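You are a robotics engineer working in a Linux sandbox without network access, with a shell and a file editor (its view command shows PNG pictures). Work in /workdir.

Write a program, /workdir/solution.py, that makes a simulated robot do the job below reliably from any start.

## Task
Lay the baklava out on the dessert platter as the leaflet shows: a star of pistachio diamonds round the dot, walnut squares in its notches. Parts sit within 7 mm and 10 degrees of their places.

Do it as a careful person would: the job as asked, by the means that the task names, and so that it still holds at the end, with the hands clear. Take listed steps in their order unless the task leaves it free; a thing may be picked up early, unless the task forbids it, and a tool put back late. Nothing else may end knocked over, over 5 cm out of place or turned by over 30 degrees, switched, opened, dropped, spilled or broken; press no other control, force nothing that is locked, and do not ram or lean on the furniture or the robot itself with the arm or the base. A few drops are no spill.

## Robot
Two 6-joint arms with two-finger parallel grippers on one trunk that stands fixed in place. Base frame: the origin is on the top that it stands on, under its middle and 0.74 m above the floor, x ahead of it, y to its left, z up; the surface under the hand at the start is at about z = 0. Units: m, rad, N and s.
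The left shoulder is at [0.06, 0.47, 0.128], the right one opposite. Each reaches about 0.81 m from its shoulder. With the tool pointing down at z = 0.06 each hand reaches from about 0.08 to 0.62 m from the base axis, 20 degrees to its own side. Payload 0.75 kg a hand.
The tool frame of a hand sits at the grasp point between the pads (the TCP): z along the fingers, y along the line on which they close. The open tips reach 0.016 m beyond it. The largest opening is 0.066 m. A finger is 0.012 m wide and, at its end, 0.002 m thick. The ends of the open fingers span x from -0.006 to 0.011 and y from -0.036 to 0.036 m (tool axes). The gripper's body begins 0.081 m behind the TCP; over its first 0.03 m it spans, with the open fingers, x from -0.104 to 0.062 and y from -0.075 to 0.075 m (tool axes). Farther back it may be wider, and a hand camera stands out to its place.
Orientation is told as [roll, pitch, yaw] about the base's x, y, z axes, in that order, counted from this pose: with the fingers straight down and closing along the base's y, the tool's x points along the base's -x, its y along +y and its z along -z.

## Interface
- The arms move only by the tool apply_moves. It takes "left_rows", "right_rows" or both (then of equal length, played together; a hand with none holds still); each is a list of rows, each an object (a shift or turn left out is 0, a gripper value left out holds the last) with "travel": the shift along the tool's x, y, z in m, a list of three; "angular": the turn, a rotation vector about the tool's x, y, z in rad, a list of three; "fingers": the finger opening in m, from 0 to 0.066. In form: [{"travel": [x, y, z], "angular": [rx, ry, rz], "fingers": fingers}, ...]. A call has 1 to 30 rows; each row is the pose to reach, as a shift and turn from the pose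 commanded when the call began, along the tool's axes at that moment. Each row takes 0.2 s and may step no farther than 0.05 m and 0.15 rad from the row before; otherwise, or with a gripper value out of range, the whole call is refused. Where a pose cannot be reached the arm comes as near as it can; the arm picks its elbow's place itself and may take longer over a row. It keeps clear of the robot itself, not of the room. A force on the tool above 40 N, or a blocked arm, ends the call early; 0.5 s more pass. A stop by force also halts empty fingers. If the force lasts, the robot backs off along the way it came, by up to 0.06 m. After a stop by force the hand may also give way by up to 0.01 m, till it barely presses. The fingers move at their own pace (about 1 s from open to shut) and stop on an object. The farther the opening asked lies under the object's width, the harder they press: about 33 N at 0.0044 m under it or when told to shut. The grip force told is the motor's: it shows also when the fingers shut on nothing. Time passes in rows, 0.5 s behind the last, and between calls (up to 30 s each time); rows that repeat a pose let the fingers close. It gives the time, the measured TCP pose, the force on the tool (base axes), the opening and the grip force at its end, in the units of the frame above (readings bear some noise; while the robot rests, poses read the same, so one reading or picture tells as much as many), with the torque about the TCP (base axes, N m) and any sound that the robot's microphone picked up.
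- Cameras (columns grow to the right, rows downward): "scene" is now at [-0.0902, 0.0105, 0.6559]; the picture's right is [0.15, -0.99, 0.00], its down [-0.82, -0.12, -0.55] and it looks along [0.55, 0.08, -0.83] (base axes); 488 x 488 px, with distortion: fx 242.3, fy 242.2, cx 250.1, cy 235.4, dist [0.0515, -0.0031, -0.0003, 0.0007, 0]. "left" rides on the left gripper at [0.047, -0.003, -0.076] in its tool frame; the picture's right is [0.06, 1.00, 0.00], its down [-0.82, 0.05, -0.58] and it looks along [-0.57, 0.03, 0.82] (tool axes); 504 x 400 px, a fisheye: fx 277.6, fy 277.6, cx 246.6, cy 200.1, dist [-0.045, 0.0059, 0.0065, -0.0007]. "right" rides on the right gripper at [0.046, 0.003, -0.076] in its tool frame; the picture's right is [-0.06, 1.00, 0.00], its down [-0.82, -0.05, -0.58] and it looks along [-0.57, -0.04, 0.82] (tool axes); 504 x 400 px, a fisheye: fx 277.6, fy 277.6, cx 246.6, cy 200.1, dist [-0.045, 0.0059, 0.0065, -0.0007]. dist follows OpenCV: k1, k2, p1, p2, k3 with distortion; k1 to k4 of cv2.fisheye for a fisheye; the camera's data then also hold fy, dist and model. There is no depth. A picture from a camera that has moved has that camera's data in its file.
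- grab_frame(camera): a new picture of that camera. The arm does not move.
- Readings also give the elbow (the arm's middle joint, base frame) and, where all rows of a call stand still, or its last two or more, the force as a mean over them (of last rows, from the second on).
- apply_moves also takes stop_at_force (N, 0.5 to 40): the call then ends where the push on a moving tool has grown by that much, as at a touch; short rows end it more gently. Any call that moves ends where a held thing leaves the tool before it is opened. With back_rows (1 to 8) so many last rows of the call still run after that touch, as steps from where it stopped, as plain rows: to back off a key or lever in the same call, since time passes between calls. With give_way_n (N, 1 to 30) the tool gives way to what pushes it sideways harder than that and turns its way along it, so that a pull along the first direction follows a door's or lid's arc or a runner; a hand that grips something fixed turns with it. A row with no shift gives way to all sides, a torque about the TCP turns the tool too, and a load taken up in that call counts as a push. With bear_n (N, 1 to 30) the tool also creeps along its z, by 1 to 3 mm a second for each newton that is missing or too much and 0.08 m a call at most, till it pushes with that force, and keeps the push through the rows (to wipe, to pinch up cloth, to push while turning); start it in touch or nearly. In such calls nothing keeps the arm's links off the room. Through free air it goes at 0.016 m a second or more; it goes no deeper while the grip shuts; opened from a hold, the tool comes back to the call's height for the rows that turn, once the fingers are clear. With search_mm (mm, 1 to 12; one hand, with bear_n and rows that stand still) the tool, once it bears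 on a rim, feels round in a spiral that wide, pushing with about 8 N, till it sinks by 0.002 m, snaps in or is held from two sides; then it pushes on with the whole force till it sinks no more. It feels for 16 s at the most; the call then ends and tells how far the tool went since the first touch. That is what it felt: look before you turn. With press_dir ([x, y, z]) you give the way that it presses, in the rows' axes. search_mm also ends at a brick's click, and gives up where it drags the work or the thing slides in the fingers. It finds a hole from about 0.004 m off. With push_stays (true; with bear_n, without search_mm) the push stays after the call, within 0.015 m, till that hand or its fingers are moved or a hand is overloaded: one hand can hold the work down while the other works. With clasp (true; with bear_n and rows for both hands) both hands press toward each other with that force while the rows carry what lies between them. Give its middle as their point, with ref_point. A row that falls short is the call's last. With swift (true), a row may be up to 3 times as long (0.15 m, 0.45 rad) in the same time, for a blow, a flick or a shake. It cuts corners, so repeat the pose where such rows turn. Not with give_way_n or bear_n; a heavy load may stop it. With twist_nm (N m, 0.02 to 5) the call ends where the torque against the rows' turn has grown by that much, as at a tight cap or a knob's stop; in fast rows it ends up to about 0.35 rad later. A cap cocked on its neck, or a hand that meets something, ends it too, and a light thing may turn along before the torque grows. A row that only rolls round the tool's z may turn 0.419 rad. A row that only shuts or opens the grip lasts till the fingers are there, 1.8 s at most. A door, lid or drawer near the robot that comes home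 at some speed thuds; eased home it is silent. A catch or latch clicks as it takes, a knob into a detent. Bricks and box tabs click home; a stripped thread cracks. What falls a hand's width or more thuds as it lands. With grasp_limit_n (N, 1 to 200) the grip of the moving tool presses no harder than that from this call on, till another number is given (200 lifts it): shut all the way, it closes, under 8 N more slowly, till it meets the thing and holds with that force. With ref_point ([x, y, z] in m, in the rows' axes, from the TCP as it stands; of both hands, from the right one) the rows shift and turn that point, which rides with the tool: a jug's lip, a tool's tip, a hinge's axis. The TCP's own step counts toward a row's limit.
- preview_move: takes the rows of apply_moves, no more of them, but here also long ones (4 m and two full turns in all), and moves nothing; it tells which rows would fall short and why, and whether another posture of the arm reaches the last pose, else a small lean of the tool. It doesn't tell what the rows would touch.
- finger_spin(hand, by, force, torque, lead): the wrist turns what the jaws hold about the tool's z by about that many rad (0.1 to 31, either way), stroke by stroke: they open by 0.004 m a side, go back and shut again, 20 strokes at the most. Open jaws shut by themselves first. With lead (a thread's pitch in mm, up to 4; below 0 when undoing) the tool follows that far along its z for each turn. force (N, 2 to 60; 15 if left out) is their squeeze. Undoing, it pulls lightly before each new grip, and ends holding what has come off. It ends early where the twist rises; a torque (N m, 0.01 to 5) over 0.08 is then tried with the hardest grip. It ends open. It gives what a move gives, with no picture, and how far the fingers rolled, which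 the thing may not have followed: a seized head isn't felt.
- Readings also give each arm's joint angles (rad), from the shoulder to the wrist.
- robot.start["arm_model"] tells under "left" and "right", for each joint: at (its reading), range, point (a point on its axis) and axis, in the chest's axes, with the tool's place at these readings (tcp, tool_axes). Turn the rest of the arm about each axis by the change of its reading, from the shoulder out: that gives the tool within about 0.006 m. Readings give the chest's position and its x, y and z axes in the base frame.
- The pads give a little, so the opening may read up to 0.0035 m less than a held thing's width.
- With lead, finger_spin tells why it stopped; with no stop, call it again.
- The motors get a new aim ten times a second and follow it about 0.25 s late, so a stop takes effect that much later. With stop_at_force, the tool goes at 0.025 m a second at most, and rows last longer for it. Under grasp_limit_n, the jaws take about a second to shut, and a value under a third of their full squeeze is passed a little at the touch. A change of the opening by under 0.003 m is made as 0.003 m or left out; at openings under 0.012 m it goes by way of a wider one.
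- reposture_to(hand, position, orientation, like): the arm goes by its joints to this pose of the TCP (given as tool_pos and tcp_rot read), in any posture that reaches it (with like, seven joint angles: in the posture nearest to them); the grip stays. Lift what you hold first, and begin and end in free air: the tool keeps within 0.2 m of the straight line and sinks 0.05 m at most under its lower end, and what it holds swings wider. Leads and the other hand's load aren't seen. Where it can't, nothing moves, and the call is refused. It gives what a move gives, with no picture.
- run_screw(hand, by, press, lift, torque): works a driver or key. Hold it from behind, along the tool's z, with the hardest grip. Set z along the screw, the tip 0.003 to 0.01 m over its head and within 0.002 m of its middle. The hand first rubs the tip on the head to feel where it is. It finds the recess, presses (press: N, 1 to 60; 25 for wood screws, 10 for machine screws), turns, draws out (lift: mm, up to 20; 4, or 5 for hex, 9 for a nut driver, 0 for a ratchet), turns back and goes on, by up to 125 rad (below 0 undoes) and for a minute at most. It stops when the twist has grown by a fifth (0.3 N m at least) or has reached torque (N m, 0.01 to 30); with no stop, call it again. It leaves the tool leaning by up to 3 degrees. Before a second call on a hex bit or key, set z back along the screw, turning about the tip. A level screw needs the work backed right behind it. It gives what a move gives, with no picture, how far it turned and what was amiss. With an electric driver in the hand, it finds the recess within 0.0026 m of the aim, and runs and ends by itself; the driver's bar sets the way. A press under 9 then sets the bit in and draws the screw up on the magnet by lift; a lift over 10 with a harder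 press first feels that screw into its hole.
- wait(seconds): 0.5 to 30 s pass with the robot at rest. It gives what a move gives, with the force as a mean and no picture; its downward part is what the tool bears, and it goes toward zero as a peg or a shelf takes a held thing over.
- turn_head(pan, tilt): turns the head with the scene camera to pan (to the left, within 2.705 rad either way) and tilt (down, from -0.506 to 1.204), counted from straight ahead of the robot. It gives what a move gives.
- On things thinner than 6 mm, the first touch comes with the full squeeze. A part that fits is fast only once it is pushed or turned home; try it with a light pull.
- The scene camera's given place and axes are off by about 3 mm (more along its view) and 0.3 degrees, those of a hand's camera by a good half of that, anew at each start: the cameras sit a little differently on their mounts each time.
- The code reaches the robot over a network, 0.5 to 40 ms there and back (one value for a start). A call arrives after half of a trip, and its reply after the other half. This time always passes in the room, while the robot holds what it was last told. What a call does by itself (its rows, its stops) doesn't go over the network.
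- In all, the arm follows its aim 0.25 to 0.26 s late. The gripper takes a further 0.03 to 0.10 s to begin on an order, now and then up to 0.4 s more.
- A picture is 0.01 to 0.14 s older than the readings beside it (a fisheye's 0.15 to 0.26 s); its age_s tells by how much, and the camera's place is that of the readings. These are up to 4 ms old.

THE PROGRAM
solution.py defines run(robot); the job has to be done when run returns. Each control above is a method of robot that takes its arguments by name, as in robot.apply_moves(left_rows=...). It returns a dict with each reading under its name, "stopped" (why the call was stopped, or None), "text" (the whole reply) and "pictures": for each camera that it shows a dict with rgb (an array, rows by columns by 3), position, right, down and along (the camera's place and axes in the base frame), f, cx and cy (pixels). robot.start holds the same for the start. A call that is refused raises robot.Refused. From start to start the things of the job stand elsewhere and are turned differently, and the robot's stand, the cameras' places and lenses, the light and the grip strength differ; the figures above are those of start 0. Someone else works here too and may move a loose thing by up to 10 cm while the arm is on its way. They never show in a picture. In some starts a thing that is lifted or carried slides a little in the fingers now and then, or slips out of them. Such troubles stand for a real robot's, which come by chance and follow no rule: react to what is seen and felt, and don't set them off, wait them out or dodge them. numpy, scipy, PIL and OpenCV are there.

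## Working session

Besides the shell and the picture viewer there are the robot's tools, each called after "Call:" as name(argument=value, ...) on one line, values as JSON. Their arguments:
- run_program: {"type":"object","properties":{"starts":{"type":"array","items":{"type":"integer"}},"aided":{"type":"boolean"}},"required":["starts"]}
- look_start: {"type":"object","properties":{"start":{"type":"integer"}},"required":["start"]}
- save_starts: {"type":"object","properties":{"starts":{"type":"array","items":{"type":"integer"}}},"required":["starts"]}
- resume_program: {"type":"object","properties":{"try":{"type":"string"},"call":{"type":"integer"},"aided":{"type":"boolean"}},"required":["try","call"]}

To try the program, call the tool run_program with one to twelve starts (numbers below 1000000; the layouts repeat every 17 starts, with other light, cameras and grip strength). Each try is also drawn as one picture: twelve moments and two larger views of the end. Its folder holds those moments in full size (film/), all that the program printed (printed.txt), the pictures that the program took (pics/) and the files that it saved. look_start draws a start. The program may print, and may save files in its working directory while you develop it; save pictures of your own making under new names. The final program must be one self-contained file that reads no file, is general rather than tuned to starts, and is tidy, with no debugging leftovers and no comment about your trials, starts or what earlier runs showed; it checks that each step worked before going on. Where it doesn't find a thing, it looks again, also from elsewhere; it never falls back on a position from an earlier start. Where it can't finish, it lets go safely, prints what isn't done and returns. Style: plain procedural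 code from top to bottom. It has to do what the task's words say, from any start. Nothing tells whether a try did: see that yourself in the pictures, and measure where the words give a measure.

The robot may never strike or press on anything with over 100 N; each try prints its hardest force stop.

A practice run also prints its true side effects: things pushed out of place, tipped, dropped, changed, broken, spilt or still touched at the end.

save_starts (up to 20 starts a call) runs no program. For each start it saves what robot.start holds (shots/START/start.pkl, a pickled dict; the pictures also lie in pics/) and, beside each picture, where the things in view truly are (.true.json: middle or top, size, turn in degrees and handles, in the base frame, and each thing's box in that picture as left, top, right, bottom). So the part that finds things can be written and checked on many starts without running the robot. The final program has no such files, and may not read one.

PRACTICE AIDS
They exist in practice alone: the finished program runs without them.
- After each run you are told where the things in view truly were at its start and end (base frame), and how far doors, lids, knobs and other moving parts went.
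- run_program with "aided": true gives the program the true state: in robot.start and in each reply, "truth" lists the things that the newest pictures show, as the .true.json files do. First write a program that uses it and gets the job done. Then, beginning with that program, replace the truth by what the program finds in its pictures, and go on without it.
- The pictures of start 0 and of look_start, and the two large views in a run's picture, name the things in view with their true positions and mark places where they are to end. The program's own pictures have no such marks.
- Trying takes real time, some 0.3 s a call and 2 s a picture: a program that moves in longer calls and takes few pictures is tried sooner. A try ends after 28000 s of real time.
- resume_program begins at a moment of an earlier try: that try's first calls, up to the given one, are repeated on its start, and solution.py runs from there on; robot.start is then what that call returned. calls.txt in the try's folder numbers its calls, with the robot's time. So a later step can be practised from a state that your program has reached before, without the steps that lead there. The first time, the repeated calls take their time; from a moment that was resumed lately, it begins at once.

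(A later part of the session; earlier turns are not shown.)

```bash
cd /workdir && cat src/c_see.py
```

```text
# ---------------------------------------------------------------- pictures

def camera_pose(picture):
    frame = pose(picture["position"])
    axes = np.array([picture["right"], picture["down"], picture["along"]]).T
    frame[:3, :3] = Rotation.from_matrix(axes).as_matrix()
    return frame


def make_view(picture, eye):
    """A picture with its lens and pose, and the channels that the measurements work on."""
    rgb = np.asarray(picture["rgb"], np.float32)
    red, blue = rgb[..., 0], rgb[..., 2]
    lens = np.array([[picture["f"], 0, picture["cx"]], [0, picture["fy"], picture["cy"]], [0, 0, 1]])
    clear = np.zeros(red.shape, np.uint8)
    clear[2:-2, 2:-2] = 1
    return {"eye": eye, "lens": lens, "dist": np.array(picture["dist"], float),
            "fisheye": picture["model"] == "fisheye", "inside": clear.copy(), "clear": clear,
            "red": red, "blue": blue, "golden": (red - blue) / (red + 10)}


def without_lines(image):
    """The image with its thin dark lines painted over."""
    return cv2.morphologyEx(image, cv2.MORPH_CLOSE, cv2.getStructuringElement(cv2.MORPH_ELLIPSE, (13, 13)))


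def project(view, points):
    """Pixels of points that are given in the camera's frame."""
    across = norm(points[..., :2], axis=-1, keepdims=True) + 1e-12
    angle = np.arctan2(across, points[..., 2:])
    if view["fisheye"]:
        radius, terms = np.minimum(angle, 1.4), view["dist"]
    else:
        radius, terms = np.tan(np.minimum(angle, 1.1)), view["dist"][[0, 1, 4]]
    radius = radius * np.polyval([*terms[::-1], 1], radius ** 2)
    return points[..., :2] / across * radius * np.diag(view["lens"])[:2] + view["lens"][:2, 2]


def pixels_of(view, frame, points):
    return project(view, apply(inv(view["eye"]) @ frame, points))


def sample(image, pixels):
    return map_coordinates(image, [pixels[..., 1], pixels[..., 0]], order=1, output=np.float32)


def cover(view, pixels):
    """Marks a polygon of the picture as hidden."""
    polygon = [np.round(pixels).astype(np.int32)]
    cv2.fillPoly(view["clear"], polygon, 0)
    cv2.polylines(view["clear"], polygon, True, 0, 3)


def finger_outline(opening):
    """One finger's silhouette in the tool frame, from its knuckle over its tip to its root."""
    points = [(22, 90, -30), (17.3, 17.4, -25), (12.9, 9, -4), (8.82, 1.2, 15.45), (8.82, 0, 15.45),
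              (-1.26, 0, 15.45), (-6.04, 0.8, -4), (-20, 5, -60), (-20, 90, -76)]
    return np.array(points) / 1000 + [0, opening / 2, 0]


def hand_view(arm, picture):
    view = make_view(picture, tool_pose(arm) @ arm["mount"])
    points = finger_outline(arm["opening"])
    dense = np.linspace(points, np.roll(points, -1, 0), 8, axis=1).reshape(-1, 3)
    for side in (1, -1):
        cover(view, pixels_of(view, tool_pose(arm), dense * [1, side, 1]))
    return view


def look(robot, arm):
    return hand_view(arm, robot.grab_frame(camera=arm["name"])["pictures"][arm["name"]])


def from_above(view, image, frame, half, step):
    """The image laid onto the frame's xy plane (rows along x), and where that shows something."""
    ticks = np.arange(-round(half / step), round(half / step) + 1) * step
    points = np.stack(np.broadcast_arrays(ticks[:, None], ticks, 0.0), -1)
    pixels = pixels_of(view, frame, points).astype(np.float32)
    flat = cv2.remap(image, pixels[..., 0], pixels[..., 1], cv2.INTER_LINEAR)
    clear = cv2.remap(view["clear"], pixels[..., 0], pixels[..., 1], cv2.INTER_NEAREST)
    return flat, clear.astype(np.float32), ticks


def in_sight(view, frame, points):
    return sample(view["clear"], pixels_of(view, frame, points)) > 0.99


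def profiles(view, image, frame, points, normals, window, order):
    """How much the image falls (order 1) or how high it is (order 0) along each normal.

    Also gives the lines of sight to these spots, in the camera's frame."""
    offsets = np.linspace(-window, window, 81)
    spots = apply(inv(view["eye"]) @ frame, points[:, None] + offsets[:, None] * normals[:, None])
    pixels = project(view, spots)
    per_pixel = 80 / np.median(norm(pixels[:, -1] - pixels[:, 0], axis=1))
    strength = gaussian_filter1d(sample(image, pixels), 0.7 * per_pixel, order=order, mode="nearest")
    strength *= (-per_pixel) ** order * (sample(view["clear"], pixels) > 0.99)
    return np.maximum(strength, 0), unit(spots)


def peaks_of(strength, sights, least, weights=1.0):
    """The line of sight to each profile's peak, and whether that is strong enough."""
    best, rows = (strength * weights).argmax(1), np.arange(len(strength))
    beside = np.minimum(strength[rows, np.maximum(best - 1, 0)], strength[rows, np.minimum(best + 1, 80)])
    return sights[rows, best], (beside > least) & (best > 2) & (best < 78)


def align(view, frame, points, normals, sights, weights, prior, spread, slack):
    """Moves the frame until its edge points lie on the lines of sight, held to the prior by spread.

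    Gives the frame and each point's miss; misses beyond slack count less and less."""
    tangents = np.cross(normals, [0, 0, 1])
    stiffness = 1 / np.square(spread)
    for _ in range(5):
        eye = inv(frame) @ view["eye"]
        across = unit(np.cross(sights @ eye[:3, :3].T, tangents))
        miss = (across * (points - eye[:3, 3])).sum(1)
        slopes = np.c_[across, np.cross(points, across)]
        weighted = slopes.T * weights / (1 + (miss / slack) ** 2) / 0.0005 ** 2
        away = inv(prior) @ frame
        step = -np.linalg.solve(weighted @ slopes + np.diag(stiffness),
                                weighted @ miss + stiffness * np.r_[away[:3, 3], turn_of(away)])
        frame = frame @ pose(step[:3], step[3:])
    return frame, abs(miss)


def pixel_size(view, frame):
    return norm(view["eye"][:3, 3] - frame[:3, 3]) / view["lens"][0, 0]


def calibrate_mount(arm, picture):
    """Finds where the camera really sits from the outlines of the fingers before a bright ground."""
    points = finger_outline(arm["opening"])
    edges = [points[pair, :] * [1, side, 1] for side in (1, -1) for pair in ([2, 3], [4, 5], [5, 6])]
    mount = arm["mount"].copy()
    for window in (9, 6, 4, 2.5, 2):
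        view = make_view(picture, mount)
        light = np.log(np.maximum(view["red"], view["blue"]) + 40)
        offsets = np.linspace(-window, window, 81)
        slopes, misses = [], []
        for (first, last), side in zip(edges, np.repeat([1, -1], 3)):
            spots = first + np.linspace(0.2, 0.85, 12)[:, None] * (last - first)
            pixels = pixels_of(view, pose(), spots)
            outward = unit((pixels[-1] - pixels[0])[::-1] * [-side, side])
            profile = sample(light, pixels[:, None] + offsets[:, None] * outward)
            step = gaussian_filter1d(profile, 28 / window, order=1, mode="nearest") * 40 / window
            moved = [pixels_of(view, pose(-0.001 * axis), spots) for axis in np.eye(3)]
            good = step.max(1) > 0.08
            slopes.append(((np.array(moved) - pixels) @ outward).T[good])
            misses.append(offsets[step.argmax(1)][good])
        slopes, misses, shift = np.vstack(slopes), np.concatenate(misses), np.zeros(3)
        so_far = (mount - arm["mount"])[:3, 3] * 1000
        for _ in range(8):
            weighted = slopes.T / (1 + ((misses - slopes @ shift) / (window / 4)) ** 2)
            shift = np.linalg.solve(weighted @ slopes + 0.05 * np.eye(3), weighted @ misses - 0.05 * so_far)
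        mount[:3, 3] += shift / 1000
    if (abs(misses - slopes @ shift) < 0.5).sum() < 40:
        return False
    arm["mount"] = mount
    return True


# ---------------------------------------------------------------- pieces

def piece_template(kind, yaw, step):
    """Weights of a band inside and a band outside a top's outline."""
    ticks = np.arange(-round(0.044 / step), round(0.044 / step) + 1) * step
    normals = apply(level(0, 0, 0, yaw), face_normals(kind))
    beyond = (ticks[:, None, None] * normals[:, 0] + ticks[:, None] * normals[:, 1]).max(-1)
    beyond -= width_of(kind) / 2
    inside = np.exp(-0.5 * (beyond / step + 2.2) ** 2 / 1.2 ** 2)
    outside = np.exp(-0.5 * (beyond / step - 1.5) ** 2 / 0.9 ** 2)
    return (inside / inside.sum()).astype(np.float32), (outside / outside.sum()).astype(np.float32)


def match_pieces(view, plane, half, kinds, step=0.001):
    """Rough poses of the tops that lie in this plane, the clearest first."""
    golden, clear, ticks = from_above(view, view["golden"], plane, half, step)
    golden *= clear
    found = []
    for kind in kinds:
        yaws = np.arange(0, SYMMETRY[kind] - 0.01, np.radians(6))
        scores = []
        for yaw in yaws:
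            means = []
            for band in piece_template(kind, yaw, step):
                shown = cv2.filter2D(clear, -1, band, borderType=cv2.BORDER_CONSTANT)
                means.append(cv2.filter2D(golden, -1, band, borderType=cv2.BORDER_CONSTANT) / (shown + 1e-3))
            scores.append((means[0] - means[1]) * shown * (shown > 0.55) * (means[0] > 0.3))
        best, score = np.argmax(scores, 0), np.max(scores, 0)
        peaks = (score == cv2.dilate(score, np.ones((15, 15), np.uint8))) & (score > 0.09)
        for row, column in np.argwhere(peaks):
            frame = plane @ level(ticks[row], ticks[column], 0, yaws[best[row, column]])
            found.append({"kind": kind, "pose": frame, "score": score[row, column]})
    return sorted(found, key=lambda piece: -piece["score"])


def fit_piece(view, piece, spread):
    """Fits a piece's top to its edges, and tells which share of them bears that out and which is in sight.

    Where a side face shows, the edge at its foot helps to tell the top's edge from other ones."""
    ends = corners(piece["kind"])
    shares = np.linspace(0.12, 0.88, 16)[:, None]
    points = np.vstack([a + shares * (b - a) for a, b in zip(ends, np.roll(ends, -1, 0))])
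    normals = np.repeat(face_normals(piece["kind"]), 16, 0)
    frame, pixel = piece["pose"], pixel_size(view, piece["pose"])
    for window, slack in ((0.003, 2.0), (0.002, 1.0), (0.001, 0.5)):
        facing = (((inv(frame) @ view["eye"])[:3, 3] - points) * normals).sum(1, keepdims=True) > 0
        feet = points - facing * [0, 0, PIECE_HEIGHT]
        at_foot = profiles(view, view["golden"], frame, feet, normals, window + pixel, 1)[0]
        at_top = profiles(view, view["golden"], frame, points, normals, window + pixel, 1)
        sights, good = peaks_of(*at_top, 0.02, 0.02 + at_foot)
        frame, miss = align(view, frame, points, normals, sights, good, piece["pose"], spread, slack * pixel)
    support = (good & (miss < 0.0002 + 0.7 * pixel)).reshape(4, 16).mean(1)
    pinned = min(support[0::2].max(), support[1::2].max()) > 0.35
    return {"kind": piece["kind"], "pose": frame, "support": support.mean() * pinned,
            "shown": in_sight(view, frame, points + 2 * pixel * normals).mean()}


def cover_piece(view, piece, margin=0.001):
    top = corners(piece["kind"]) * (1 + 2 * margin / width_of(piece["kind"]))
    pixels = pixels_of(view, piece["pose"], np.vstack([top, top - [0, 0, PIECE_HEIGHT]]))
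    cover(view, cv2.convexHull(pixels.astype(np.float32))[:, 0])


def find_pieces(view, plane, half, spread, known=()):
    """The pieces whose tops lie in this plane, to within the spread; the known ones are tried as well."""
    seeds = [*known, *match_pieces(view, plane, half, HALF_DIAGONALS)]
    pieces = []
    for piece in sorted((fit_piece(view, seed, spread) for seed in seeds), key=lambda fit: -fit["support"]):
        if piece["support"] > max(0.5, 0.7 * piece["shown"]) and body_room(piece, pieces) > -0.003:
            pieces.append(piece)
    return pieces


def follow(view, piece, spread, least):
    """Finds a known piece again near its last pose, if this share of its edges bears it out."""
    view = dict(view, clear=view["inside"])
    seeds = [seed for seed in match_pieces(view, piece["pose"], 0.075, [piece["kind"]])
             if apart(seed["pose"], piece["pose"]) < 0.025]
    best = max((fit_piece(view, seed, spread) for seed in [piece, *seeds[:3]]), key=lambda fit: fit["support"])
    if best["support"] < least:
        return None
    return dict(best, pose=turned_like(piece["kind"], best["pose"], piece["pose"]))


# ---------------------------------------------------------------- platter

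def match_platter(view, near, half):
    """The likeliest pose of the platter's white disc within half of a pose."""
    step = 0.002
    plane = level(*near[:2, 3], FLOOR_Z + RIM_RISE)
    white = np.log(view["blue"] + 20)
    white, clear, ticks = from_above(view, white, plane, half + 0.16, step)
    white = cv2.GaussianBlur(cv2.morphologyEx(white, cv2.MORPH_CLOSE, np.ones((5, 5), np.uint8)), (0, 0), 1.0)
    rise_x, rise_y = np.gradient(white)
    scale = cv2.erode(clear, np.ones((5, 5), np.uint8)) / np.maximum(np.hypot(rise_x, rise_y), 0.12)
    x, y = np.mgrid[-82:83, -82:83] * step
    radius = np.hypot(x, y) + 1e-9
    band = np.exp(-0.5 * ((radius - RIM_RADIUS) / 0.003) ** 2) / radius
    votes = -sum(cv2.filter2D(rise * scale, -1, band * along, borderType=cv2.BORDER_CONSTANT)
                 for rise, along in ((rise_x, x), (rise_y, y)))
    row, column = np.unravel_index(votes.argmax(), votes.shape)
    return level(near[0, 3] + ticks[row], near[1, 3] + ticks[column], FLOOR_Z, yaw_of(near))


def fit_platter(view, rough, spread):
    """Fits the platter to its outer edge and its blue ring. None if they don't bear it out."""
    ways = circle(180)
    rim, ring = ways * RIM_RADIUS + [0, 0, RIM_RISE], ways * RING_RADIUS
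    ground = without_lines(view["red"])
    plain = cv2.dilate(view["golden"], np.ones((5, 5), np.uint8)) < 0.42
    ink = (1 - view["red"] / (ground + 1)) * plain * (ground > 70)
    white = np.log(without_lines(view["blue"]) + 60)
    frame, pixel = rough, pixel_size(view, rough)
    for window, slack in ((0.012, 6.0), (0.009, 3.0), (0.006, 2.0), (0.004, 1.0), (0.002, 0.7)):
        to_rim, on_rim = peaks_of(*profiles(view, white, frame, rim, ways, window + pixel, 1), 0.06)
        to_ring, on_ring = peaks_of(*profiles(view, ink, frame, ring, ways, window + pixel, 0), 0.12)
        from_within = ways @ (inv(frame) @ view["eye"])[:3, 3] < RIM_RADIUS
        good = np.r_[on_rim & from_within, on_ring & (window < 0.008)]
        frame, miss = align(view, frame, np.vstack([rim, ring]), np.vstack([ways, ways]),
                            np.vstack([to_rim, to_ring]), good * 0.5, rough, spread, slack * pixel)
    on_rim, on_ring = (good & (miss < 0.0003 + 0.6 * pixel)).reshape(2, -1).sum(1)
    shown = (from_within & in_sight(view, frame, rim)).sum()
    return frame if on_rim >= max(20, 0.55 * shown) and on_rim + on_ring >= 45 else None


def rim_turn(view, platter):
    """By how much the platter is turned from this pose, going by the pattern on its rim."""
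    radii = (0.129 + 0.001 * np.arange(16))[:, None, None]
    points = circle(896) * radii + (0.005 + 0.3 * (radii - 0.138)) * [0, 0, 1]
    pixels = pixels_of(view, platter @ level(0, 0, 0, RIM_WAVES_TURN), points)
    shown = ((sample(view["clear"], pixels) > 0.99) & (sample(view["golden"], pixels) < 0.4)).all(0)
    shown = minimum_filter1d(shown, 17, mode="wrap")
    if shown.mean() < 0.04:
        return 0.0
    band = sample(view["red"], pixels)
    waves = np.fft.rfft((band / (uniform_filter1d(band, 16, mode="wrap") + 1) - 1) * shown) / shown.sum()
    fine, coarse = (waves[:, count] @ RIM_WAVES[count].conj() for count in (56, 32))
    if abs(fine) < 0.012:
        return 0.0
    turns = (np.arange(-3, 4) * 2 * np.pi - np.angle(fine)) / 56
    return turns[np.argmax((coarse * np.exp(32j * turns)).real / 0.03 - (turns / 0.14) ** 2)]


def measure_platter(arm, view, world, spread):
    """Finds the platter in a hand's picture. As it lies level at a known height, it also shows how far
    the hand truly leans and hangs from its readings; the arm and the view are set right by that."""
    platter = fit_platter(view, match_platter(view, world["platter"], 0.12), spread)
    if platter is None:
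        platter = fit_platter(view, world["platter"], spread)
    if platter is None:
        return False
    in_camera = inv(view["eye"]) @ platter
    arm["tilt"] += apply(level(0, 0, 0, -azimuth(arm, arm["read"])), np.cross(platter[:3, 2], [0, 0, 1]))
    arm["drop"] += (tool_pose(arm) @ arm["mount"] @ in_camera)[2, 3] - FLOOR_Z
    view["eye"] = tool_pose(arm) @ arm["mount"]
    platter = level(*(view["eye"] @ in_camera)[:2, 3], FLOOR_Z, yaw_of(world["platter"]))
    world["platter"] = platter @ level(0, 0, 0, rim_turn(view, platter))
    return True


def pieces_on_platter(view, world):
    """The pieces that stand on the platter, in its frame."""
    tops = raised(world["platter"], PIECE_HEIGHT)
    pieces = find_pieces(view, tops, 0.15, ON_LEVEL, [in_base(world, piece) for piece in world["laid"]])
    return [on_platter(world, piece) for piece in pieces if apart(piece["pose"], tops) < 0.14]


def pastry_blobs(view, world, pieces):
    """Where pastry shows on the platter that is none of these pieces, in the platter's frame."""
    for piece in pieces:
        cover_piece(view, in_base(world, piece), 0.002)
    golden, clear, ticks = from_above(view, view["golden"], raised(world["platter"], PIECE_HEIGHT), 0.14, 0.001)
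    pastry = (golden > 0.4) & (clear > 0) & (np.hypot(ticks[:, None], ticks) < 0.13)
    pastry = cv2.morphologyEx(pastry.astype(np.uint8), cv2.MORPH_OPEN, np.ones((7, 7), np.uint8))
    _, _, stats, middles = cv2.connectedComponentsWithStats(pastry)
    return [level(*(ticks[0] + 0.001 * middle[::-1]), PIECE_HEIGHT)
            for stat, middle in zip(stats[1:], middles[1:]) if stat[cv2.CC_STAT_AREA] > 200]
```

```bash
cd /workdir && cat src/d_plan.py src/z_dev.py build.sh
```

```text
# ---------------------------------------------------------------- planning

def spot(kind, radius, direction, turn=0.0):
    """A piece's pose on the platter, in the platter's frame."""
    frame = level(0, 0, 0, np.radians(direction)) @ level(radius, 0, PIECE_HEIGHT, np.radians(turn))
    return {"kind": kind, "pose": frame}


def places():
    return [dict(spot(kind, radius, direction), step=step)
            for step, (kind, radius, directions) in enumerate(STEPS) for direction in directions]


def handover_spots(kind):
    """Spots in the star's notches where a piece can wait, askew, for the other hand."""
    return [spot(kind, radius, 22.5 + 45 * notch, turn) for notch in range(8)
            for radius, turn in {"pistachio": [(0.095, 90), (0.08, 90)], "walnut": [(0.093, 45)]}[kind]]


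def in_base(world, piece):
    return dict(piece, pose=world["platter"] @ piece["pose"])


def on_platter(world, piece):
    return dict(piece, pose=inv(world["platter"]) @ piece["pose"])


def off_place(piece, place):
    """How far (m) and by how much (rad) a piece lies off a place."""
    turn = wrap(yaw_of(piece["pose"]) - yaw_of(place["pose"]), SYMMETRY[place["kind"]])
    return apart(piece["pose"], place["pose"]), abs(turn)


def fills(piece, place):
    distance, turn = off_place(piece, place)
    return piece["kind"] == place["kind"] and distance < PLACE_TOLERANCE[0] and turn < PLACE_TOLERANCE[1]


def grasp_pose(kind, face, lean):
    """The tool's pose in the piece's frame: the pads on this face and the opposite one, at their middle."""
    normal = face_normals(kind)[face]
    facing = level(0, 0, -GRIP_DEPTH / 2, np.arctan2(normal[1], normal[0]) - np.pi / 2)
    return facing @ pose(turn=(0, -lean, 0)) @ TOOL_DOWN @ pose((-PAD_X, 0, GRIP_DEPTH / 2 - TIP_Z))


def finger_prints(piece, grasp):
    """The room that the two fingers take beside a piece, at the height of its top."""
    tips = apply(grasp, [[PAD_X - 0.0055, 0, TIP_Z], [PAD_X + 0.0055, 0, TIP_Z]])
    edges = np.array([[-0.23, 0, -1], [0.23, 0, -1]]) @ grasp[:3, :3].T
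    lengths = -tips[:, 2:] / edges[:, 2:]
    across = unit(grasp[:3, 1] * [1, 1, 0])
    ends = tips + lengths * edges
    ends -= np.outer(ends @ across, across)
    near = width_of(piece["kind"]) / 2
    far = near + TIP_THICKNESS + FINGER_TAPER * lengths.max()
    return [apply(piece["pose"], np.vstack([ends + near * way, ends[::-1] + far * way]))[:, :2]
            for way in (across, -across)]


def finger_room(piece, grasp, others, shifts=np.zeros(2)):
    """How far the fingers can open on either side of a piece before they meet another."""
    room = np.full(shifts.shape[:-1], 0.02)
    for other in others:
        if apart(other["pose"], piece["pose"]) < 0.08:
            for finger in finger_prints(piece, grasp):
                room = np.minimum(room, gap(finger, outline(other), shifts))
    return room


def body_room(piece, others, shifts=np.zeros(2)):
    room = np.full(shifts.shape[:-1], 0.02)
    for other in others:
        room = np.minimum(room, gap(outline(piece), outline(other), shifts))
    return room


def eased(place, grasp, others):
    """The place, shifted just enough to leave room for the piece and the fingers, and what that costs."""
    shifts = np.mgrid[-16:17, -16:17].reshape(2, -1).T * MOST_SHIFT / 16
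    shifts = shifts[norm(shifts, axis=1) <= MOST_SHIFT]
    lack = (np.maximum(BODY_ROOM - body_room(place, others, shifts), 0) ** 2
            + np.maximum(FINGER_ROOM - finger_room(place, grasp, others, shifts), 0) ** 2)
    cost = np.sqrt(norm(shifts - LOOSENESS * unit(place["pose"][:2, 3]), axis=1) ** 2 + 12 * lack)
    return dict(place, pose=pose((*shifts[cost.argmin()], 0)) @ place["pose"]), cost.min()


def reach_cost(arm, tool, spare):
    """Infinite where the hand can't both hover over this pose and come down to it."""
    if not (in_reach(arm, tool, spare) and in_reach(arm, raised(tool, CARRY_HEIGHT), spare)):
        return np.inf
    return 0.1 * abs(roll_of(arm, tool)) + 20 * max(norm(wrist_offset(arm, tool)) - 0.56, 0)


def best_landing(arm, world, place, grasp, others, spare):
    """The best way to set a piece that is held so down at a place: (cost, the piece as it will stand)."""
    options = []
    for turn in np.arange(0, 2 * np.pi - 0.01, SYMMETRY[place["kind"]]):
        landing = dict(place, pose=place["pose"] @ level(0, 0, 0, turn))
        cost = reach_cost(arm, world["platter"] @ landing["pose"] @ grasp, spare)
        if cost < np.inf:
            landing, tightness = eased(landing, grasp, others)
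            cost += 300 * tightness
        options.append((cost, landing))
    return min(options, key=lambda option: option[0])


def best_grasp(arm, world, piece, around, place, others):
    """The best grasp with which this arm takes a piece (among those around it) to a place (among the
    others): (cost, grasp)."""
    options = [(np.inf, None)]
    for lean in LEANS:
        for face in range(4):
            grasp = grasp_pose(piece["kind"], face, lean)
            cost = 4 * abs(lean) + reach_cost(arm, piece["pose"] @ grasp, 0.006)
            if cost < min(option[0] for option in options):
                cost += 200 * max(0.004 - finger_room(piece, grasp, around), 0)
                options.append((cost + best_landing(arm, world, place, grasp, others, 0.006)[0], grasp))
    return min(options, key=lambda option: option[0])


def free_spots(kind, others, place):
    """The handover spots that are free, and clear of the place that is to be filled."""
    return [waiting for waiting in handover_spots(kind) if body_room(waiting, [*others, place]) > 0.002]


def plan_move(arms, world, piece, around, place, others):
    """How a piece gets on its way to a place: (arm, grasp, where it is set down), or None.

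    If no arm reaches both with ease, one sets it down on the platter where the other can take it on."""
    options = [(np.inf, None)]
    for arm in arms:
        cost, grasp = best_grasp(arm, world, piece, around, place, others)
        options.append((cost - HANDOVER_COST, (arm, grasp, place)))
    beside = [in_base(world, other) for other in others]
    for giver, taker in (arms, arms[::-1]):
        for waiting in free_spots(piece["kind"], others, place):
            if min(option[0] for option in options) > 0 and gap(outline(in_base(world, waiting)), outline(piece)) > 0:
                cost, grasp = best_grasp(giver, world, piece, around, waiting, others)
                if cost < min(option[0] for option in options):
                    cost += best_grasp(taker, world, in_base(world, waiting), beside, place, others)[0]
                    options.append((cost, (giver, grasp, waiting)))
    return min(options, key=lambda option: option[0])[1]




# ================= dev only =================
import pickle as _pk, time as _tm, traceback as _tb
_LOG=[]; _EV=[]; _T=[0.0]
def _ev(*a):
    s=' '.join(str(x) for x in a); _EV.append((len(_LOG),s))
def print(*a,**k):
    _ev('PRINT',*a); __builtins__['print'](*a,**k) if isinstance(__builtins__,dict) else __builtins__.print(*a,**k)
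class _Proxy:
    def __init__(s,r): s.r=r; s.start=r.start
    def __getattr__(s,n):
        def f(**k):
            o=getattr(s.r,n)(**k); _LOG.append((n,k,o)); _T[0]=o.get('time_s',_T[0]); return o
        return f
def _mm(T): return np.round(T[:3,3]*1000,1).tolist()
def _wrap(name,fmt):
    g=globals(); f=g[name]
    def w(*a,**k):
        o=f(*a,**k)
        try:
            t=fmt(o,*a,**k)
            if t: _ev(name,t)
        except Exception as e: _ev(name,'fmt error',repr(e))
        return o
    g[name]=w
def _deg(v): return np.round(np.degrees(v),1).tolist()
def _f_travel(o,robot,arm,*goals,**k):
    m=tool_pose(arm)
    return f"{arm['name']} {o} goal {_mm(goals[-1])} err {np.round((m-goals[-1])[:3,3]*1000,1).tolist()} rot {_deg(turn_of(m@inv(goals[-1])))} w {arm['opening']} t {_T[0]}"
_wrap('travel',_f_travel)
_wrap('recover',lambda o,r,arm:arm['name'])
_wrap('set_fingers',lambda o,r,arm,op:f"{op:.4f} -> {arm['opening']} at {_mm(tool_pose(arm))}")
_wrap('calibrate_mount',lambda o,arm,p:f"{arm['name']} {o} {_mm(arm['mount'])}")
_wrap('measure_platter',lambda o,arm,v,w,s:f"{arm['name']} {o} {_mm(w['platter'])} yaw {np.degrees(yaw_of(w['platter'])):.1f} tilt {_deg(arm['tilt'][:2])} drop {arm['drop']*1000:.1f}")
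_wrap('follow',lambda o,v,p,s,l:'None' if o is None else f"s {o['support']:.2f} {_mm(o['pose'])} moved {np.round((o['pose']-p['pose'])[:3,3]*1000,1).tolist()} rot {_deg(turn_of(o['pose']@inv(p['pose'])))} n {_deg(o['pose'][:2,2])}")
def _laid(w):
    out=[]
    for p in w['laid']:
        d,t=min((off_place(p,pl) for pl in places() if pl['kind']==p['kind']))
        out.append(f"{p['kind'][0]}{np.degrees(np.arctan2(p['pose'][1,3],p['pose'][0,3]))%360:.0f}:{d*1000:.1f}/{np.degrees(t):.0f}")
    return f"n={len(out)} blobs {[_mm(b)[:2] for b in w['blobs']]} yaw {np.degrees(yaw_of(w['platter'])):.1f} "+' '.join(sorted(out))
_W={}
def _f_survey(o,r,arms,arm,w):
    _W['w']=w; _W['arms']=arms; return f"{o} {_laid(w)}"
_wrap('survey',_f_survey)
_wrap('find_supply',lambda o,r,a,w,k:f"{k} {None if o[0] is None else _mm(o[0]['pose'])} around {len(o[1])}")
_wrap('plan_move',lambda o,arms,w,p,ar,pl,ot:'None' if o is None else f"{o[0]['name']} lean {np.degrees(np.arcsin(o[1][2,0])):.0f} place {_mm(pl['pose'])} {'direct' if o[2] is pl else 'via '+str(_mm(o[2]['pose']))}")
_wrap('pick',lambda o,*a:str(o is not None))
_wrap('put_back',lambda o,*a:'!')
_wrap('hover',lambda o,r,arms,arm,w,pl,tw:'None' if o is None else f"shift {np.round((o['pose']-pl['pose'])[:2,3]*1000,1).tolist()} body {body_room(o,w['laid'])*1000:.1f} finger {finger_room(o,arm['load']['grasp'],w['laid'])*1000:.1f} depth {-apply(arm['load']['grasp'],(PAD_X,0,TIP_Z))[2]*1000:.1f}")
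_wrap('left_to_go',lambda o,*a:f"{o[0]*1000:.1f} {o[1]*1000:.1f}")
_wrap('lower',lambda o,*a:str(o))
_run=run
def run(robot):
    t0=_tm.process_time()
    try: _run(_Proxy(robot))
    except Exception: print(_tb.format_exc())
    for n,k,o in _LOG:
        for p in o.get('pictures',{}).values(): p['rgb']=cv2.imencode('.png',p['rgb'])[1] if not globals().get('_REPLAY') else p['rgb']
    if not globals().get('_REPLAY'): _pk.dump(dict(start=robot.start,log=_LOG),open('log.pkl','wb'))
    open(globals().get('_REPLAY') or 'events.txt','w').write('\n'.join(f'{i} {s}' for i,s in _EV)+'\n')
    print('calls',len(_LOG),'pics',sum(n=='grab_frame' for n,_,_ in _LOG),'sim',_T[0],'cpu',round(_tm.process_time()-t0),'stops',[(i+1,o['stopped'][:40]) for i,(_,_,o) in enumerate(_LOG) if o.get('stopped')])
    if _W: print(_laid(_W['w']))
#!/bin/bash
cd /workdir/src
if [ "$1" = final ]; then cat a_base.py b_move.py c_see.py d_plan.py e_job.py > ../solution.py; else cat a_base.py b_move.py c_see.py d_plan.py e_job.py z_dev.py > ../solution.py; fi
python3 -m py_compile ../solution.py && wc -l ../solution.py
```

```bash
cd /workdir && cat src/e_job.py
```

```text
# ---------------------------------------------------------------- looking round

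def take_turn(robot, arms, arm):
    for other in arms:
        if other is not arm:
            park(robot, other)


def nearest_arm(arms, frame):
    return min(arms, key=lambda arm: norm(frame[:2, 3] - arm["shoulder"][:2]))


def face(robot, arms, arm, target, distance=0.29, swing=0.0):
    """Points the hand's camera at a target from this distance, as steeply as the arm reaches."""
    take_turn(robot, arms, arm)
    way = target[:2, 3] - arm["shoulder"][:2]
    ahead = arm["mount"][:3, 3] + distance * np.array([-np.sin(0.3), 0, np.cos(0.3)])
    for lean in np.radians(np.arange(0, 37, 4)):
        goal = (level(*target[:3, 3], np.arctan2(way[1], way[0])) @ pose(turn=(0, -lean, 0))
                @ level(0, 0, 0, swing) @ TOOL_DOWN @ pose(-ahead))
        if in_reach(arm, goal, 0.015):
            return travel(robot, arm, goal, opening=None if arm["load"] else FULL_OPENING)
    return False


def scene_view(robot, arms):
    take_turn(robot, arms, None)
    picture = robot.grab_frame(camera="scene")["pictures"]["scene"]
    return make_view(picture, camera_pose(picture))


def spot_platter(robot, arms, world):
    table = level(0.35, 0, 0, yaw_of(world["platter"]))
    world["platter"] = match_platter(scene_view(robot, arms), table, 0.3)


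def calibrate(robot, arms, arm, world):
    """Learns the camera's place on the hand and the hand's true lean, over the white platter."""
    for swing in (0.0, 0.0, 0.6, -0.6):
        if face(robot, arms, arm, world["platter"], 0.22, swing):
            picture = robot.grab_frame(camera=arm["name"])["pictures"][arm["name"]]
            if calibrate_mount(arm, picture) and measure_platter(arm, hand_view(arm, picture), world, UNKNOWN):
                return True
        spot_platter(robot, arms, world)
    return False


def view_platter(robot, arms, arm, world, swing):
    """A measured picture of the whole platter, or None."""
    for turn in (swing, swing, swing + 0.4, swing - 0.4):
        aimed = world["platter"]
        if face(robot, arms, arm, aimed, swing=turn):
            view = look(robot, arm)
            if holds(arm):
                cover_piece(view, held_piece(arm))
            if measure_platter(arm, view, world, UNKNOWN):
                if apart(aimed, world["platter"]) < 0.025:
                    return view
                continue
        spot_platter(robot, arms, world)
        if not arm["load"]:
            arm = nearest_arm(arms, world["platter"])
    return None


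def survey(robot, arms, arm, world):
    """Notes what lies on the platter. Looks from further sides while glare or a finger may hide something."""
    found = []
    for swing in (0.0, 0.8, -0.8):
        view = view_platter(robot, arms, arm, world, swing)
        if view is None:
            return False
        found += [piece for piece in pieces_on_platter(view, world) if body_room(piece, found) > -0.003]
        world["blobs"] = pastry_blobs(view, world, found)
        if not world["blobs"] and all(near_any(piece, found) for piece in world["laid"]):
            break
    world["laid"] = found
    return True


def off_platter(world, pieces):
    return [piece for piece in pieces if apart(piece["pose"], world["platter"]) > 0.14]


def scene_leads(robot, arms, kind):
    """Where the scene camera shows something like a piece; what looks most like this kind comes first."""
    leads = []
    for lead in match_pieces(scene_view(robot, arms), level(0.3, 0, TRAY_TOPS), 0.64, HALF_DIAGONALS, 0.002):
        way = lead["pose"][:2, 3] - nearest_arm(arms, lead["pose"])["shoulder"][:2]
        if way[0] > 0.02 and 0.12 < norm(way) < 0.66 and not near_any(lead, leads):
            leads.append(lead)
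    return sorted(leads, key=lambda lead: -lead["score"] * (2 if lead["kind"] == kind else 1))


def find_supply(robot, arms, world, kind):
    """A piece of this kind that lies off the platter, and its neighbours.

    Looks first where such pieces were last seen, then wherever the scene camera shows something like
    one. A piece counts only when two views agree on it, which rules out the leaflet's drawings."""
    for from_scene in (False, True):
        leads = off_platter(world, scene_leads(robot, arms, kind) if from_scene else world["supply"][kind])
        for _ in range(14 if from_scene else 3):
            if not leads:
                break
            target = level(*leads[0]["pose"][:2, 3], TRAY_TOPS)
            arm = nearest_arm(arms, target)
            seen = []
            if face(robot, arms, arm, target):
                seen = find_pieces(look(robot, arm), target, 0.17, NEARLY_LEVEL)
            wanted = [piece for piece in off_platter(world, seen) if piece["kind"] == kind]
            wanted.sort(key=lambda piece: apart(piece["pose"], world["platter"]))
            for piece in wanted:
                if any(apart(piece["pose"], lead["pose"]) < 0.025 for lead in leads):
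                    world["supply"][kind] = [other for other in wanted if other is not piece] + [
                        lead for lead in leads if not from_scene and not near_any(lead, seen)]
                    return piece, [other for other in seen if other is not piece]
            leads = wanted + [lead for lead in leads[1:] if not near_any(lead, seen)]
    return None, []


def near_any(piece, others):
    return any(apart(piece["pose"], other["pose"]) < 0.03 for other in others)


# ---------------------------------------------------------------- handling

def holds(arm):
    """Whether the fingers still stand as far apart as the load is wide."""
    if arm["load"] and abs(arm["opening"] - width_of(arm["load"]["kind"])) > 0.004:
        arm["load"] = None
    return arm["load"] is not None


def held_piece(arm):
    return {"kind": arm["load"]["kind"], "pose": tool_pose(arm) @ inv(arm["load"]["grasp"])}


def let_go(robot, arm, play):
    """Opens each finger by this much and draws them straight up."""
    set_fingers(robot, arm, min(arm["opening"] + 0.0007 + 2 * play, FULL_OPENING))
    arm["load"] = None
    rise(robot, arm, CARRY_HEIGHT)


def pick(robot, arm, piece, grasp, around):
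    """Takes a piece by two opposite faces and lifts it. Gives where it stood, or None."""
    kind = piece["kind"]
    play = np.clip(finger_room(piece, grasp, around) - 0.001, LEAST_PLAY, 0.007)
    path, within = [raised(piece["pose"] @ grasp, CARRY_HEIGHT)], 0.006
    for _ in range(6):
        if not settle(robot, arm, *path, within=within, opening=width_of(kind) + 2 * play):
            break
        piece = follow(look(robot, arm), piece, NEARLY_LEVEL, 0.5)
        if piece is None:
            break
        goal = piece["pose"] @ grasp
        aside, above = apart(goal, tool_pose(arm)), tool_pose(arm)[2, 3] - goal[2, 3]
        if above < 0.005 and aside < 0.004:
            if max(aside, abs(above)) > 0.0013 and not settle(robot, arm, goal):
                break
            arm["load"] = {"kind": kind, "grasp": grasp}
            if not (set_fingers(robot, arm, 0.0) and holds(arm)):
                let_go(robot, arm, play)
                return None
            rise(robot, arm, CARRY_HEIGHT)
            return piece["pose"] if holds(arm) else None
        if above < 0.008 and aside > play:
            path = [raised(tool_pose(arm), 0.025), raised(goal, 0.025)]
        elif above > 0.02 and (play < 0.005 or aside > 0.015):
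            path, within = [raised(goal, 0.025), raised(goal, 0.014)], 0.0012
        else:
            path, within = [raised(goal, min(above, 0.02)), goal], 0.003
    rise(robot, arm, CARRY_HEIGHT)
    return None


def check_load(robot, arm, world):
    """Measures in one picture how the piece sits in the hand, and tells whether the platter showed too."""
    view = look(robot, arm)
    held = follow(view, held_piece(arm), IN_HAND, 0.4)
    if held:
        arm["load"]["grasp"] = inv(held["pose"]) @ tool_pose(arm)
    cover_piece(view, held_piece(arm))
    return measure_platter(arm, view, world, NEARLY_LEVEL)


def tool_for(arm, world, landing, height):
    """The tool's pose that holds the piece this high over its landing."""
    return world["platter"] @ raised(landing["pose"], height) @ arm["load"]["grasp"]


def left_to_go(arm, world, landing):
    """How far aside of its landing and how high over it the held piece is."""
    offset = (on_platter(world, held_piece(arm))["pose"] - landing["pose"])[:3, 3]
    return norm(offset[:2]), offset[2]


def choose_landing(arm, world, place, to_wait):
    """How the held piece will stand at its place or, if that is blocked or out of reach, at a free spot."""
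    grasp, others = arm["load"]["grasp"], world["laid"]
    cost, landing = best_landing(arm, world, place, grasp, others, 0.0)
    if not to_wait and cost < np.inf and min(body_room(landing, others), finger_room(landing, grasp, others)) > 0:
        return landing
    options = [best_landing(arm, world, waiting, grasp, others, 0.003)
               for waiting in free_spots(place["kind"], others, place)]
    cost, landing = min(options, key=lambda option: option[0], default=(np.inf, None))
    return landing if cost < np.inf else None


def hover(robot, arms, arm, world, place, to_wait):
    """Carries the piece over its landing and makes sure that the platter is still there. Gives the landing."""
    landing = choose_landing(arm, world, place, to_wait)
    for _ in range(4):
        if landing is None:
            break
        expected = world["platter"]
        settle(robot, arm, tool_for(arm, world, landing, CARRY_HEIGHT), within=0.005)
        if not holds(arm):
            break
        stayed = check_load(robot, arm, world) and apart(expected, world["platter"]) < 0.012
        if not (stayed or survey(robot, arms, arm, world) and holds(arm)):
            break
        landing = choose_landing(arm, world, place, to_wait)
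        if stayed and landing and left_to_go(arm, world, landing)[0] < 0.015:
            if norm(turn_of(inv(tool_pose(arm)) @ tool_for(arm, world, landing, 0))) < 0.3:
                return landing
    return None


def move_and_check(robot, arm, world, *path, touching=False):
    """Moves the held piece and measures it anew. Tells whether the move went through with the piece."""
    went = travel(robot, arm, *path, touching=touching)
    if holds(arm):
        check_load(robot, arm, world)
    return went and holds(arm)


def lower(robot, arm, world, landing):
    """Lines the piece up while the fingers are still over its neighbours, then sets it straight down.
    Tells whether it stands there."""
    path = [tool_for(arm, world, landing, PIECE_HEIGHT + 0.007)]
    for attempt in range(3):
        if not move_and_check(robot, arm, world, *path, tool_for(arm, world, landing, LINE_UP_HEIGHT)):
            return False
        aside, above = left_to_go(arm, world, landing)
        if above > LINE_UP_HEIGHT + 0.006:
            return False
        if aside > 0.0015:
            settle(robot, arm, tool_for(arm, world, landing, LINE_UP_HEIGHT), within=0.001)
        if not (holds(arm) and move_and_check(robot, arm, world, tool_for(arm, world, landing, -0.001), touching=True)):
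            return False
        above = left_to_go(arm, world, landing)[1]
        if above > 0.002 and not move_and_check(robot, arm, world, raised(tool_pose(arm), -above), touching=True):
            return False
        aside, above = left_to_go(arm, world, landing)
        if aside < 0.0016 + 0.0005 * attempt and above < 0.003 + 0.001 * attempt:
            return True
        path = [raised(tool_pose(arm), LINE_UP_HEIGHT)]
    return False


def lift_load(robot, arm):
    """Takes the held piece back up to the height at which it is carried."""
    lacking = FLOOR_Z + PIECE_HEIGHT + CARRY_HEIGHT - held_piece(arm)["pose"][2, 3]
    if lacking > 0.003:
        rise(robot, arm, lacking)


def put_down(robot, arms, arm, world, place):
    """Sets the held piece down at its place or, failing that, at a free spot of the platter."""
    for to_wait in (False, False, True):
        landing = hover(robot, arms, arm, world, place, to_wait)
        if landing and lower(robot, arm, world, landing):
            piece = on_platter(world, held_piece(arm))
            room = finger_room(piece, arm["load"]["grasp"], world["laid"])
            let_go(robot, arm, np.clip(room - 0.001, LEAST_PLAY, 0.004))
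            world["laid"].append(dict(piece, pose=level(*piece["pose"][:2, 3], PIECE_HEIGHT, yaw_of(piece["pose"]))))
            return
        if holds(arm):
            lift_load(robot, arm)
        if not (holds(arm) and survey(robot, arms, arm, world) and holds(arm)):
            return


def put_back(robot, arm, origin):
    """Sets the held piece down where it was taken."""
    goal = origin @ arm["load"]["grasp"]
    lift_load(robot, arm)
    if settle(robot, arm, raised(goal, CARRY_HEIGHT), raised(goal, LINE_UP_HEIGHT)):
        travel(robot, arm, goal, touching=True)
    let_go(robot, arm, LEAST_PLAY)


# ---------------------------------------------------------------- the job

def open_places(world):
    return [place for place in places() if not any(fills(piece, place) for piece in world["laid"])]


def strays(world):
    return [piece for piece in world["laid"] if not any(fills(piece, place) for place in places())]


def take_from_platter(world, stray):
    world["laid"] = [piece for piece in world["laid"] if piece is not stray]
    return in_base(world, stray), [in_base(world, piece) for piece in world["laid"]]


def next_move(robot, arms, world):
    """The piece to move next, its neighbours and its place. Pieces that lie just off their places come
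    first, then the leaflet's steps in order, each from the far side to the near one."""
    todo = open_places(world)
    for place in todo:
        for stray in strays(world):
            distance, turn = off_place(stray, place)
            if stray["kind"] == place["kind"] and distance < 0.013 and turn < 0.5:
                return *take_from_platter(world, stray), place
    todo = [place for place in todo if place["step"] == todo[0]["step"]]
    waiting = [stray for stray in strays(world) if stray["kind"] == todo[0]["kind"]]
    if waiting:
        piece, around = take_from_platter(world, waiting[0])
    else:
        piece, around = find_supply(robot, arms, world, todo[0]["kind"])
        if piece is None:
            return None, [], None
        world["source"] = piece["pose"]
    return piece, around, max(todo, key=lambda place: apart(in_base(world, place)["pose"], world["source"]))


def run(robot):
    arms = [make_arm(robot, name) for name in ("left", "right")]
    world = {"platter": level(0, 0, 0), "source": level(0, 0, 0), "laid": [], "blobs": [],
             "supply": {kind: [] for kind in HALF_DIAGONALS}}
    for arm in arms:
        set_aim(robot, arm, park_pose(arm))
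        arm["parked"] = True
    spot_platter(robot, arms, world)
    for arm in arms[::-1]:
        if not calibrate(robot, arms, arm, world):
            print("not calibrated")
    for _ in range(36):
        if not survey(robot, arms, arm, world):
            print("no platter")
            break
        if not open_places(world):
            break
        piece, around, place = next_move(robot, arms, world)
        if piece is None:
            print("no supply")
            break
        plan = plan_move(arms, world, piece, around, place, world["laid"])
        if plan is None:
            print("no plan")
            break
        arm, grasp, landing = plan
        take_turn(robot, arms, arm)
        origin = pick(robot, arm, piece, grasp, around)
        if holds(arm):
            put_down(robot, arms, arm, world, landing)
        if holds(arm):
            put_back(robot, arm, origin)
    take_turn(robot, arms, None)
```

```bash
cd /workdir && cat sm.py mv.py show.py ev.py mkset.py d4.py; ls runs; ls runs/008_start1 | head -20
```

```text
"""sm.py RUN [from [to]] : one line per cycle"""
import sys,re
a=int(sys.argv[2]) if len(sys.argv)>2 else 0; b=int(sys.argv[3]) if len(sys.argv)>3 else 10**6
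out=''; prev={}
for l in open(f'/workdir/runs/{sys.argv[1]}/events.txt'):
    p=l.split(None,2)
    if not p or not p[0].isdigit() or not a<=int(p[0])<=b: continue
    i,n,t=int(p[0]),p[1],(p[2].strip() if len(p)>2 else '')
    if n=='survey':
        m=re.match(r'(\w+) n=(\d+) blobs (\[.*\]) yaw \S+ ?(.*)',t)
        cur={}
        for x in m[4].split():
            k,v=x.split(':'); cur[(k[0],round(int(k[1:])/22.5)%16)]=(x,float(v.split('/')[0]),int(k[1:]))
        ch=[('+' if k not in prev else '')+v[0] for k,v in cur.items() if k not in prev or abs(prev[k][1]-v[1])>1.3 or abs((prev[k][2]-v[2]+180)%360-180)>2]+['-'+v[0] for k,v in prev.items() if k not in cur]
        prev=cur; print(out+f" | {i} n={m[2]} {' '.join(ch)} {m[3] if m[3]!='[]' else ''}{'' if m[1]=='True' else ' FALSE'}"); out=''
    elif n=='plan_move': out+=' '+re.sub(r'place \[(\S+), (\S+), \S+\]',r'(\1,\2)',t).replace('lean ','').replace(' direct','').replace('left ','L').replace('right ','R').split(' [')[0]
    elif n=='pick': out+=' pick'+('' if t=='True' else ' FAIL')+f'@{i}'
    elif n=='hover': out+=' H'+re.sub(r'shift \[.*\] |body |inger |epth ','',t)
    elif n=='left_to_go': s=' '+t.replace(' ','^'); out+='' if out.endswith(s) else s
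    elif n=='lower': out+='' if t=='True' else ' LOWERFAIL'
    elif n=='follow' and t=='None': out+=' nofollow'
    elif n=='measure_platter' and 'False' in t: out+=' noplatter'
    elif n in('recover','put_back','PRINT'): out+=f' {n.upper()}@{i}'
    elif n=='find_supply' and 'None' in t: out+=' NOSUPPLY'
print(out)
"""mv.py RUN : true movements of standing pieces on the platter, with the events at that call"""
import pickle,sys,numpy as np,collections
run=sys.argv[1]; L=pickle.load(open(f'/workdir/runs/{run}/log.pkl','rb'))['log']
E=collections.defaultdict(list)
for l in open(f'/workdir/runs/{run}/events.txt'):
    p=l.split(None,2)
    if p and p[0].isdigit(): E[int(p[0])].append(l.strip())
known=[]; P=None; th=float(sys.argv[2]) if len(sys.argv)>2 else 1.5
for i,(n,k,o) in enumerate(L):
    T=o.get('truth',[]); P=([t for t in T if t['name']=='dessert platter'] or [P])[0]
    if P is None: continue
    hand=[h for h in ('left','right') if k.get(h+'_rows')]
    out=[]
    for t in T:
        if 'baklava' not in t['name']: continue
        c=np.array(t['centre']); r=c[:2]-P['centre'][:2]
        if np.hypot(*r)>0.13: continue
        if hand and o[hand[0]+'_width']<0.0425 and np.linalg.norm(np.array(o[hand[0]+'_tool_pos'][:2])-c[:2])<0.015 and (o[hand[0]+'_finger_force']>1): known=[q for q in known if np.linalg.norm(q[0][:2]-c[:2])>0.02]; known.append([c,t['yaw']]); continue
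        m=[q for q in known if np.linalg.norm(q[0][:2]-c[:2])<0.02]
        if not m: known.append([c,t['yaw']]); continue
        d=(c-m[0][0])*1000
        if np.linalg.norm(d)>th and hand:
            a=np.arctan2(r[1],r[0]); out.append(f"{t['name'][0]}{np.degrees(a)%360:.0f} out {d[:2]@[np.cos(a),np.sin(a)]:.0f} tan {d[:2]@[-np.sin(a),np.cos(a)]:.0f} z {d[2]:.0f} yaw {t['yaw']-m[0][1]:.0f} tilt {t['tilt']}")
        if hand: m[0][0]=c; m[0][1]=t['yaw']
    if out:
        e=[x for x in E[i+1] if 'travel' in x or 'set_fing' in x]; e=e[0].split(None,1)[1] if e else ''
        import re; e=re.sub(r'goal \[\S+ \S+ (\S+)\]',r'z \1',e); e=re.sub(r' rot.*| True| at .*','',e)
        print(i+1,e,'::','; '.join(out))
"""show.py run:call[,call..] ... -> v/a.png montage (raw pictures from log.pkl)"""
import sys,cv2,pickle,numpy as np
ims=[]
for a in sys.argv[1:]:
    run,calls=a.split(':')
    L=pickle.load(open(f'/workdir/runs/{run}/log.pkl','rb'))['log']
    for c in calls.split(','):
        i=int(c)-1
        while not L[i][2].get('pictures'): i-=1
        p=list(L[i][2]['pictures'].values())[0]
        im=cv2.resize(cv2.imdecode(p['rgb'],1)[...,::-1].copy(),(504,400))
        ims.append(cv2.putText(im,f'{run[-7:]} {i+1}',(5,390),0,0.6,(0,255,0),2))
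n=4 if len(ims)>6 else 3 if len(ims)>4 else min(len(ims),2); ims+=[0*ims[0]]*(-len(ims)%n)
cv2.imwrite('/workdir/v/a.png',np.vstack([np.hstack(ims[i:i+n]) for i in range(0,len(ims),n)]))
from replay import *
import glob
def sets(pat='007*'):
    for f in sorted(glob.glob(f'/workdir/v/set_{pat}.pkl')):
        for v in pickle.load(open(f,'rb')):
            rgb=v['rgb'].astype('f4'); r,b=rgb[...,0],rgb[...,2]
            v['view'].update(red=r,blue=b,golden=(r-b)/(r+10)); v['run']=f.split('set_')[1][:-4]
            yield v
def true_pieces(v,g):
    """true pieces in the (estimated) platter's frame convention"""
    T=[t for t in v['truth'] if t['name']=='dessert platter']
    if not T: return None
    y=np.radians(T[0]['yaw']); y=g['yaw_of'](v['platter'])+g['wrap'](y-g['yaw_of'](v['platter']),np.pi/4)
    P=g['level'](*T[0]['centre'][:2],0.008,y); out=[]
    for t in v['truth']:
        if 'baklava' in t['name']:
            k=t['name'].split()[0]
            out.append(dict(kind=k,tilt=t['tilt'],foot=t['foot_top_z'][0],pose=np.linalg.inv(P)@g['level'](*t['centre'][:2],t['foot_top_z'][0]+g['PIECE_HEIGHT'],np.radians(t['yaw']+(45 if k=='walnut' else 0)))))
    return out
"""mkset.py RUN.. : stores the hand views with truth in v/set_RUN.pkl"""
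from views import *
exec(source())
for run in sys.argv[1:]:
    V=views(run,globals())
    for v in V:
        for k in ('red','blue','golden'): v['view'].pop(k)
    pickle.dump(V,open(f'v/set_{run}.pkl','wb'))
    print(run,len(V),sum(bool(v['ok']) for v in V))
from ev import *
exec(source())
rows=[]
for v in sets('008*'):
    a=v['arm']
    if not v['ok'] or a['opening']>0.0425: continue
    T=true_pieces(v,globals())
    if not T: continue
    tp=inv(v['platter'])@tool_pose(a); t=min(T,key=lambda t:norm((t['pose']-tp)[:3,3]))
    if abs(a['opening']-width_of(t['kind']))>0.0016 or t['foot']>0.0135: continue
    f=follow(v['view'],dict(t,pose=v['platter']@t['pose']),IN_HAND,0.5)
    if not f: continue
    grasp=inv(f['pose'])@tool_pose(a); h=(f['pose'][2,3]-FLOOR_Z-PIECE_HEIGHT)*1000
    depth=-apply(grasp,(PAD_X,0,TIP_Z))[2]*1000
    N=[]
    for o in T:
        if o is t or apart(o['pose'],t['pose'])>0.07: continue
        g=fit_piece(v['view'],dict(o,pose=v['platter']@o['pose']),ON_LEVEL)
        N.append(g if g['support']>0.3 else dict(o,pose=v['platter']@o['pose'],support=0))
    if not N: continue
    TIP_THICKNESS=0; FINGER_TAPER=0.001
    gs=[min((gap(p,outline(n))*1000,n['support']) for n in N) for p in finger_prints(f,grasp)]
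    g=min(gs)
    if g[0]<13: rows.append((g[0],max(gs)[0],depth-h,h,(t['foot']-0.008)*1000,np.degrees(np.arcsin(grasp[2,0])),g[1],v['run'][4:],v['i'],t['kind'][0]))
for r in sorted(rows): print('gap %.1f other %.1f  finger depth %.1f  high %.1f true %.0f lean %.0f sup %.2f'%r[:7],*r[7:])
002_start1
003_start4
004_start15
004_start9
005_start9
006_start9
007_start11
007_start15
007_start2
007_start5
008_start0
008_start1
008_start16
008_start5
009_start1
calls.txt
events.txt
film
film.png
log.pkl
pics
printed.txt
solution.py
```

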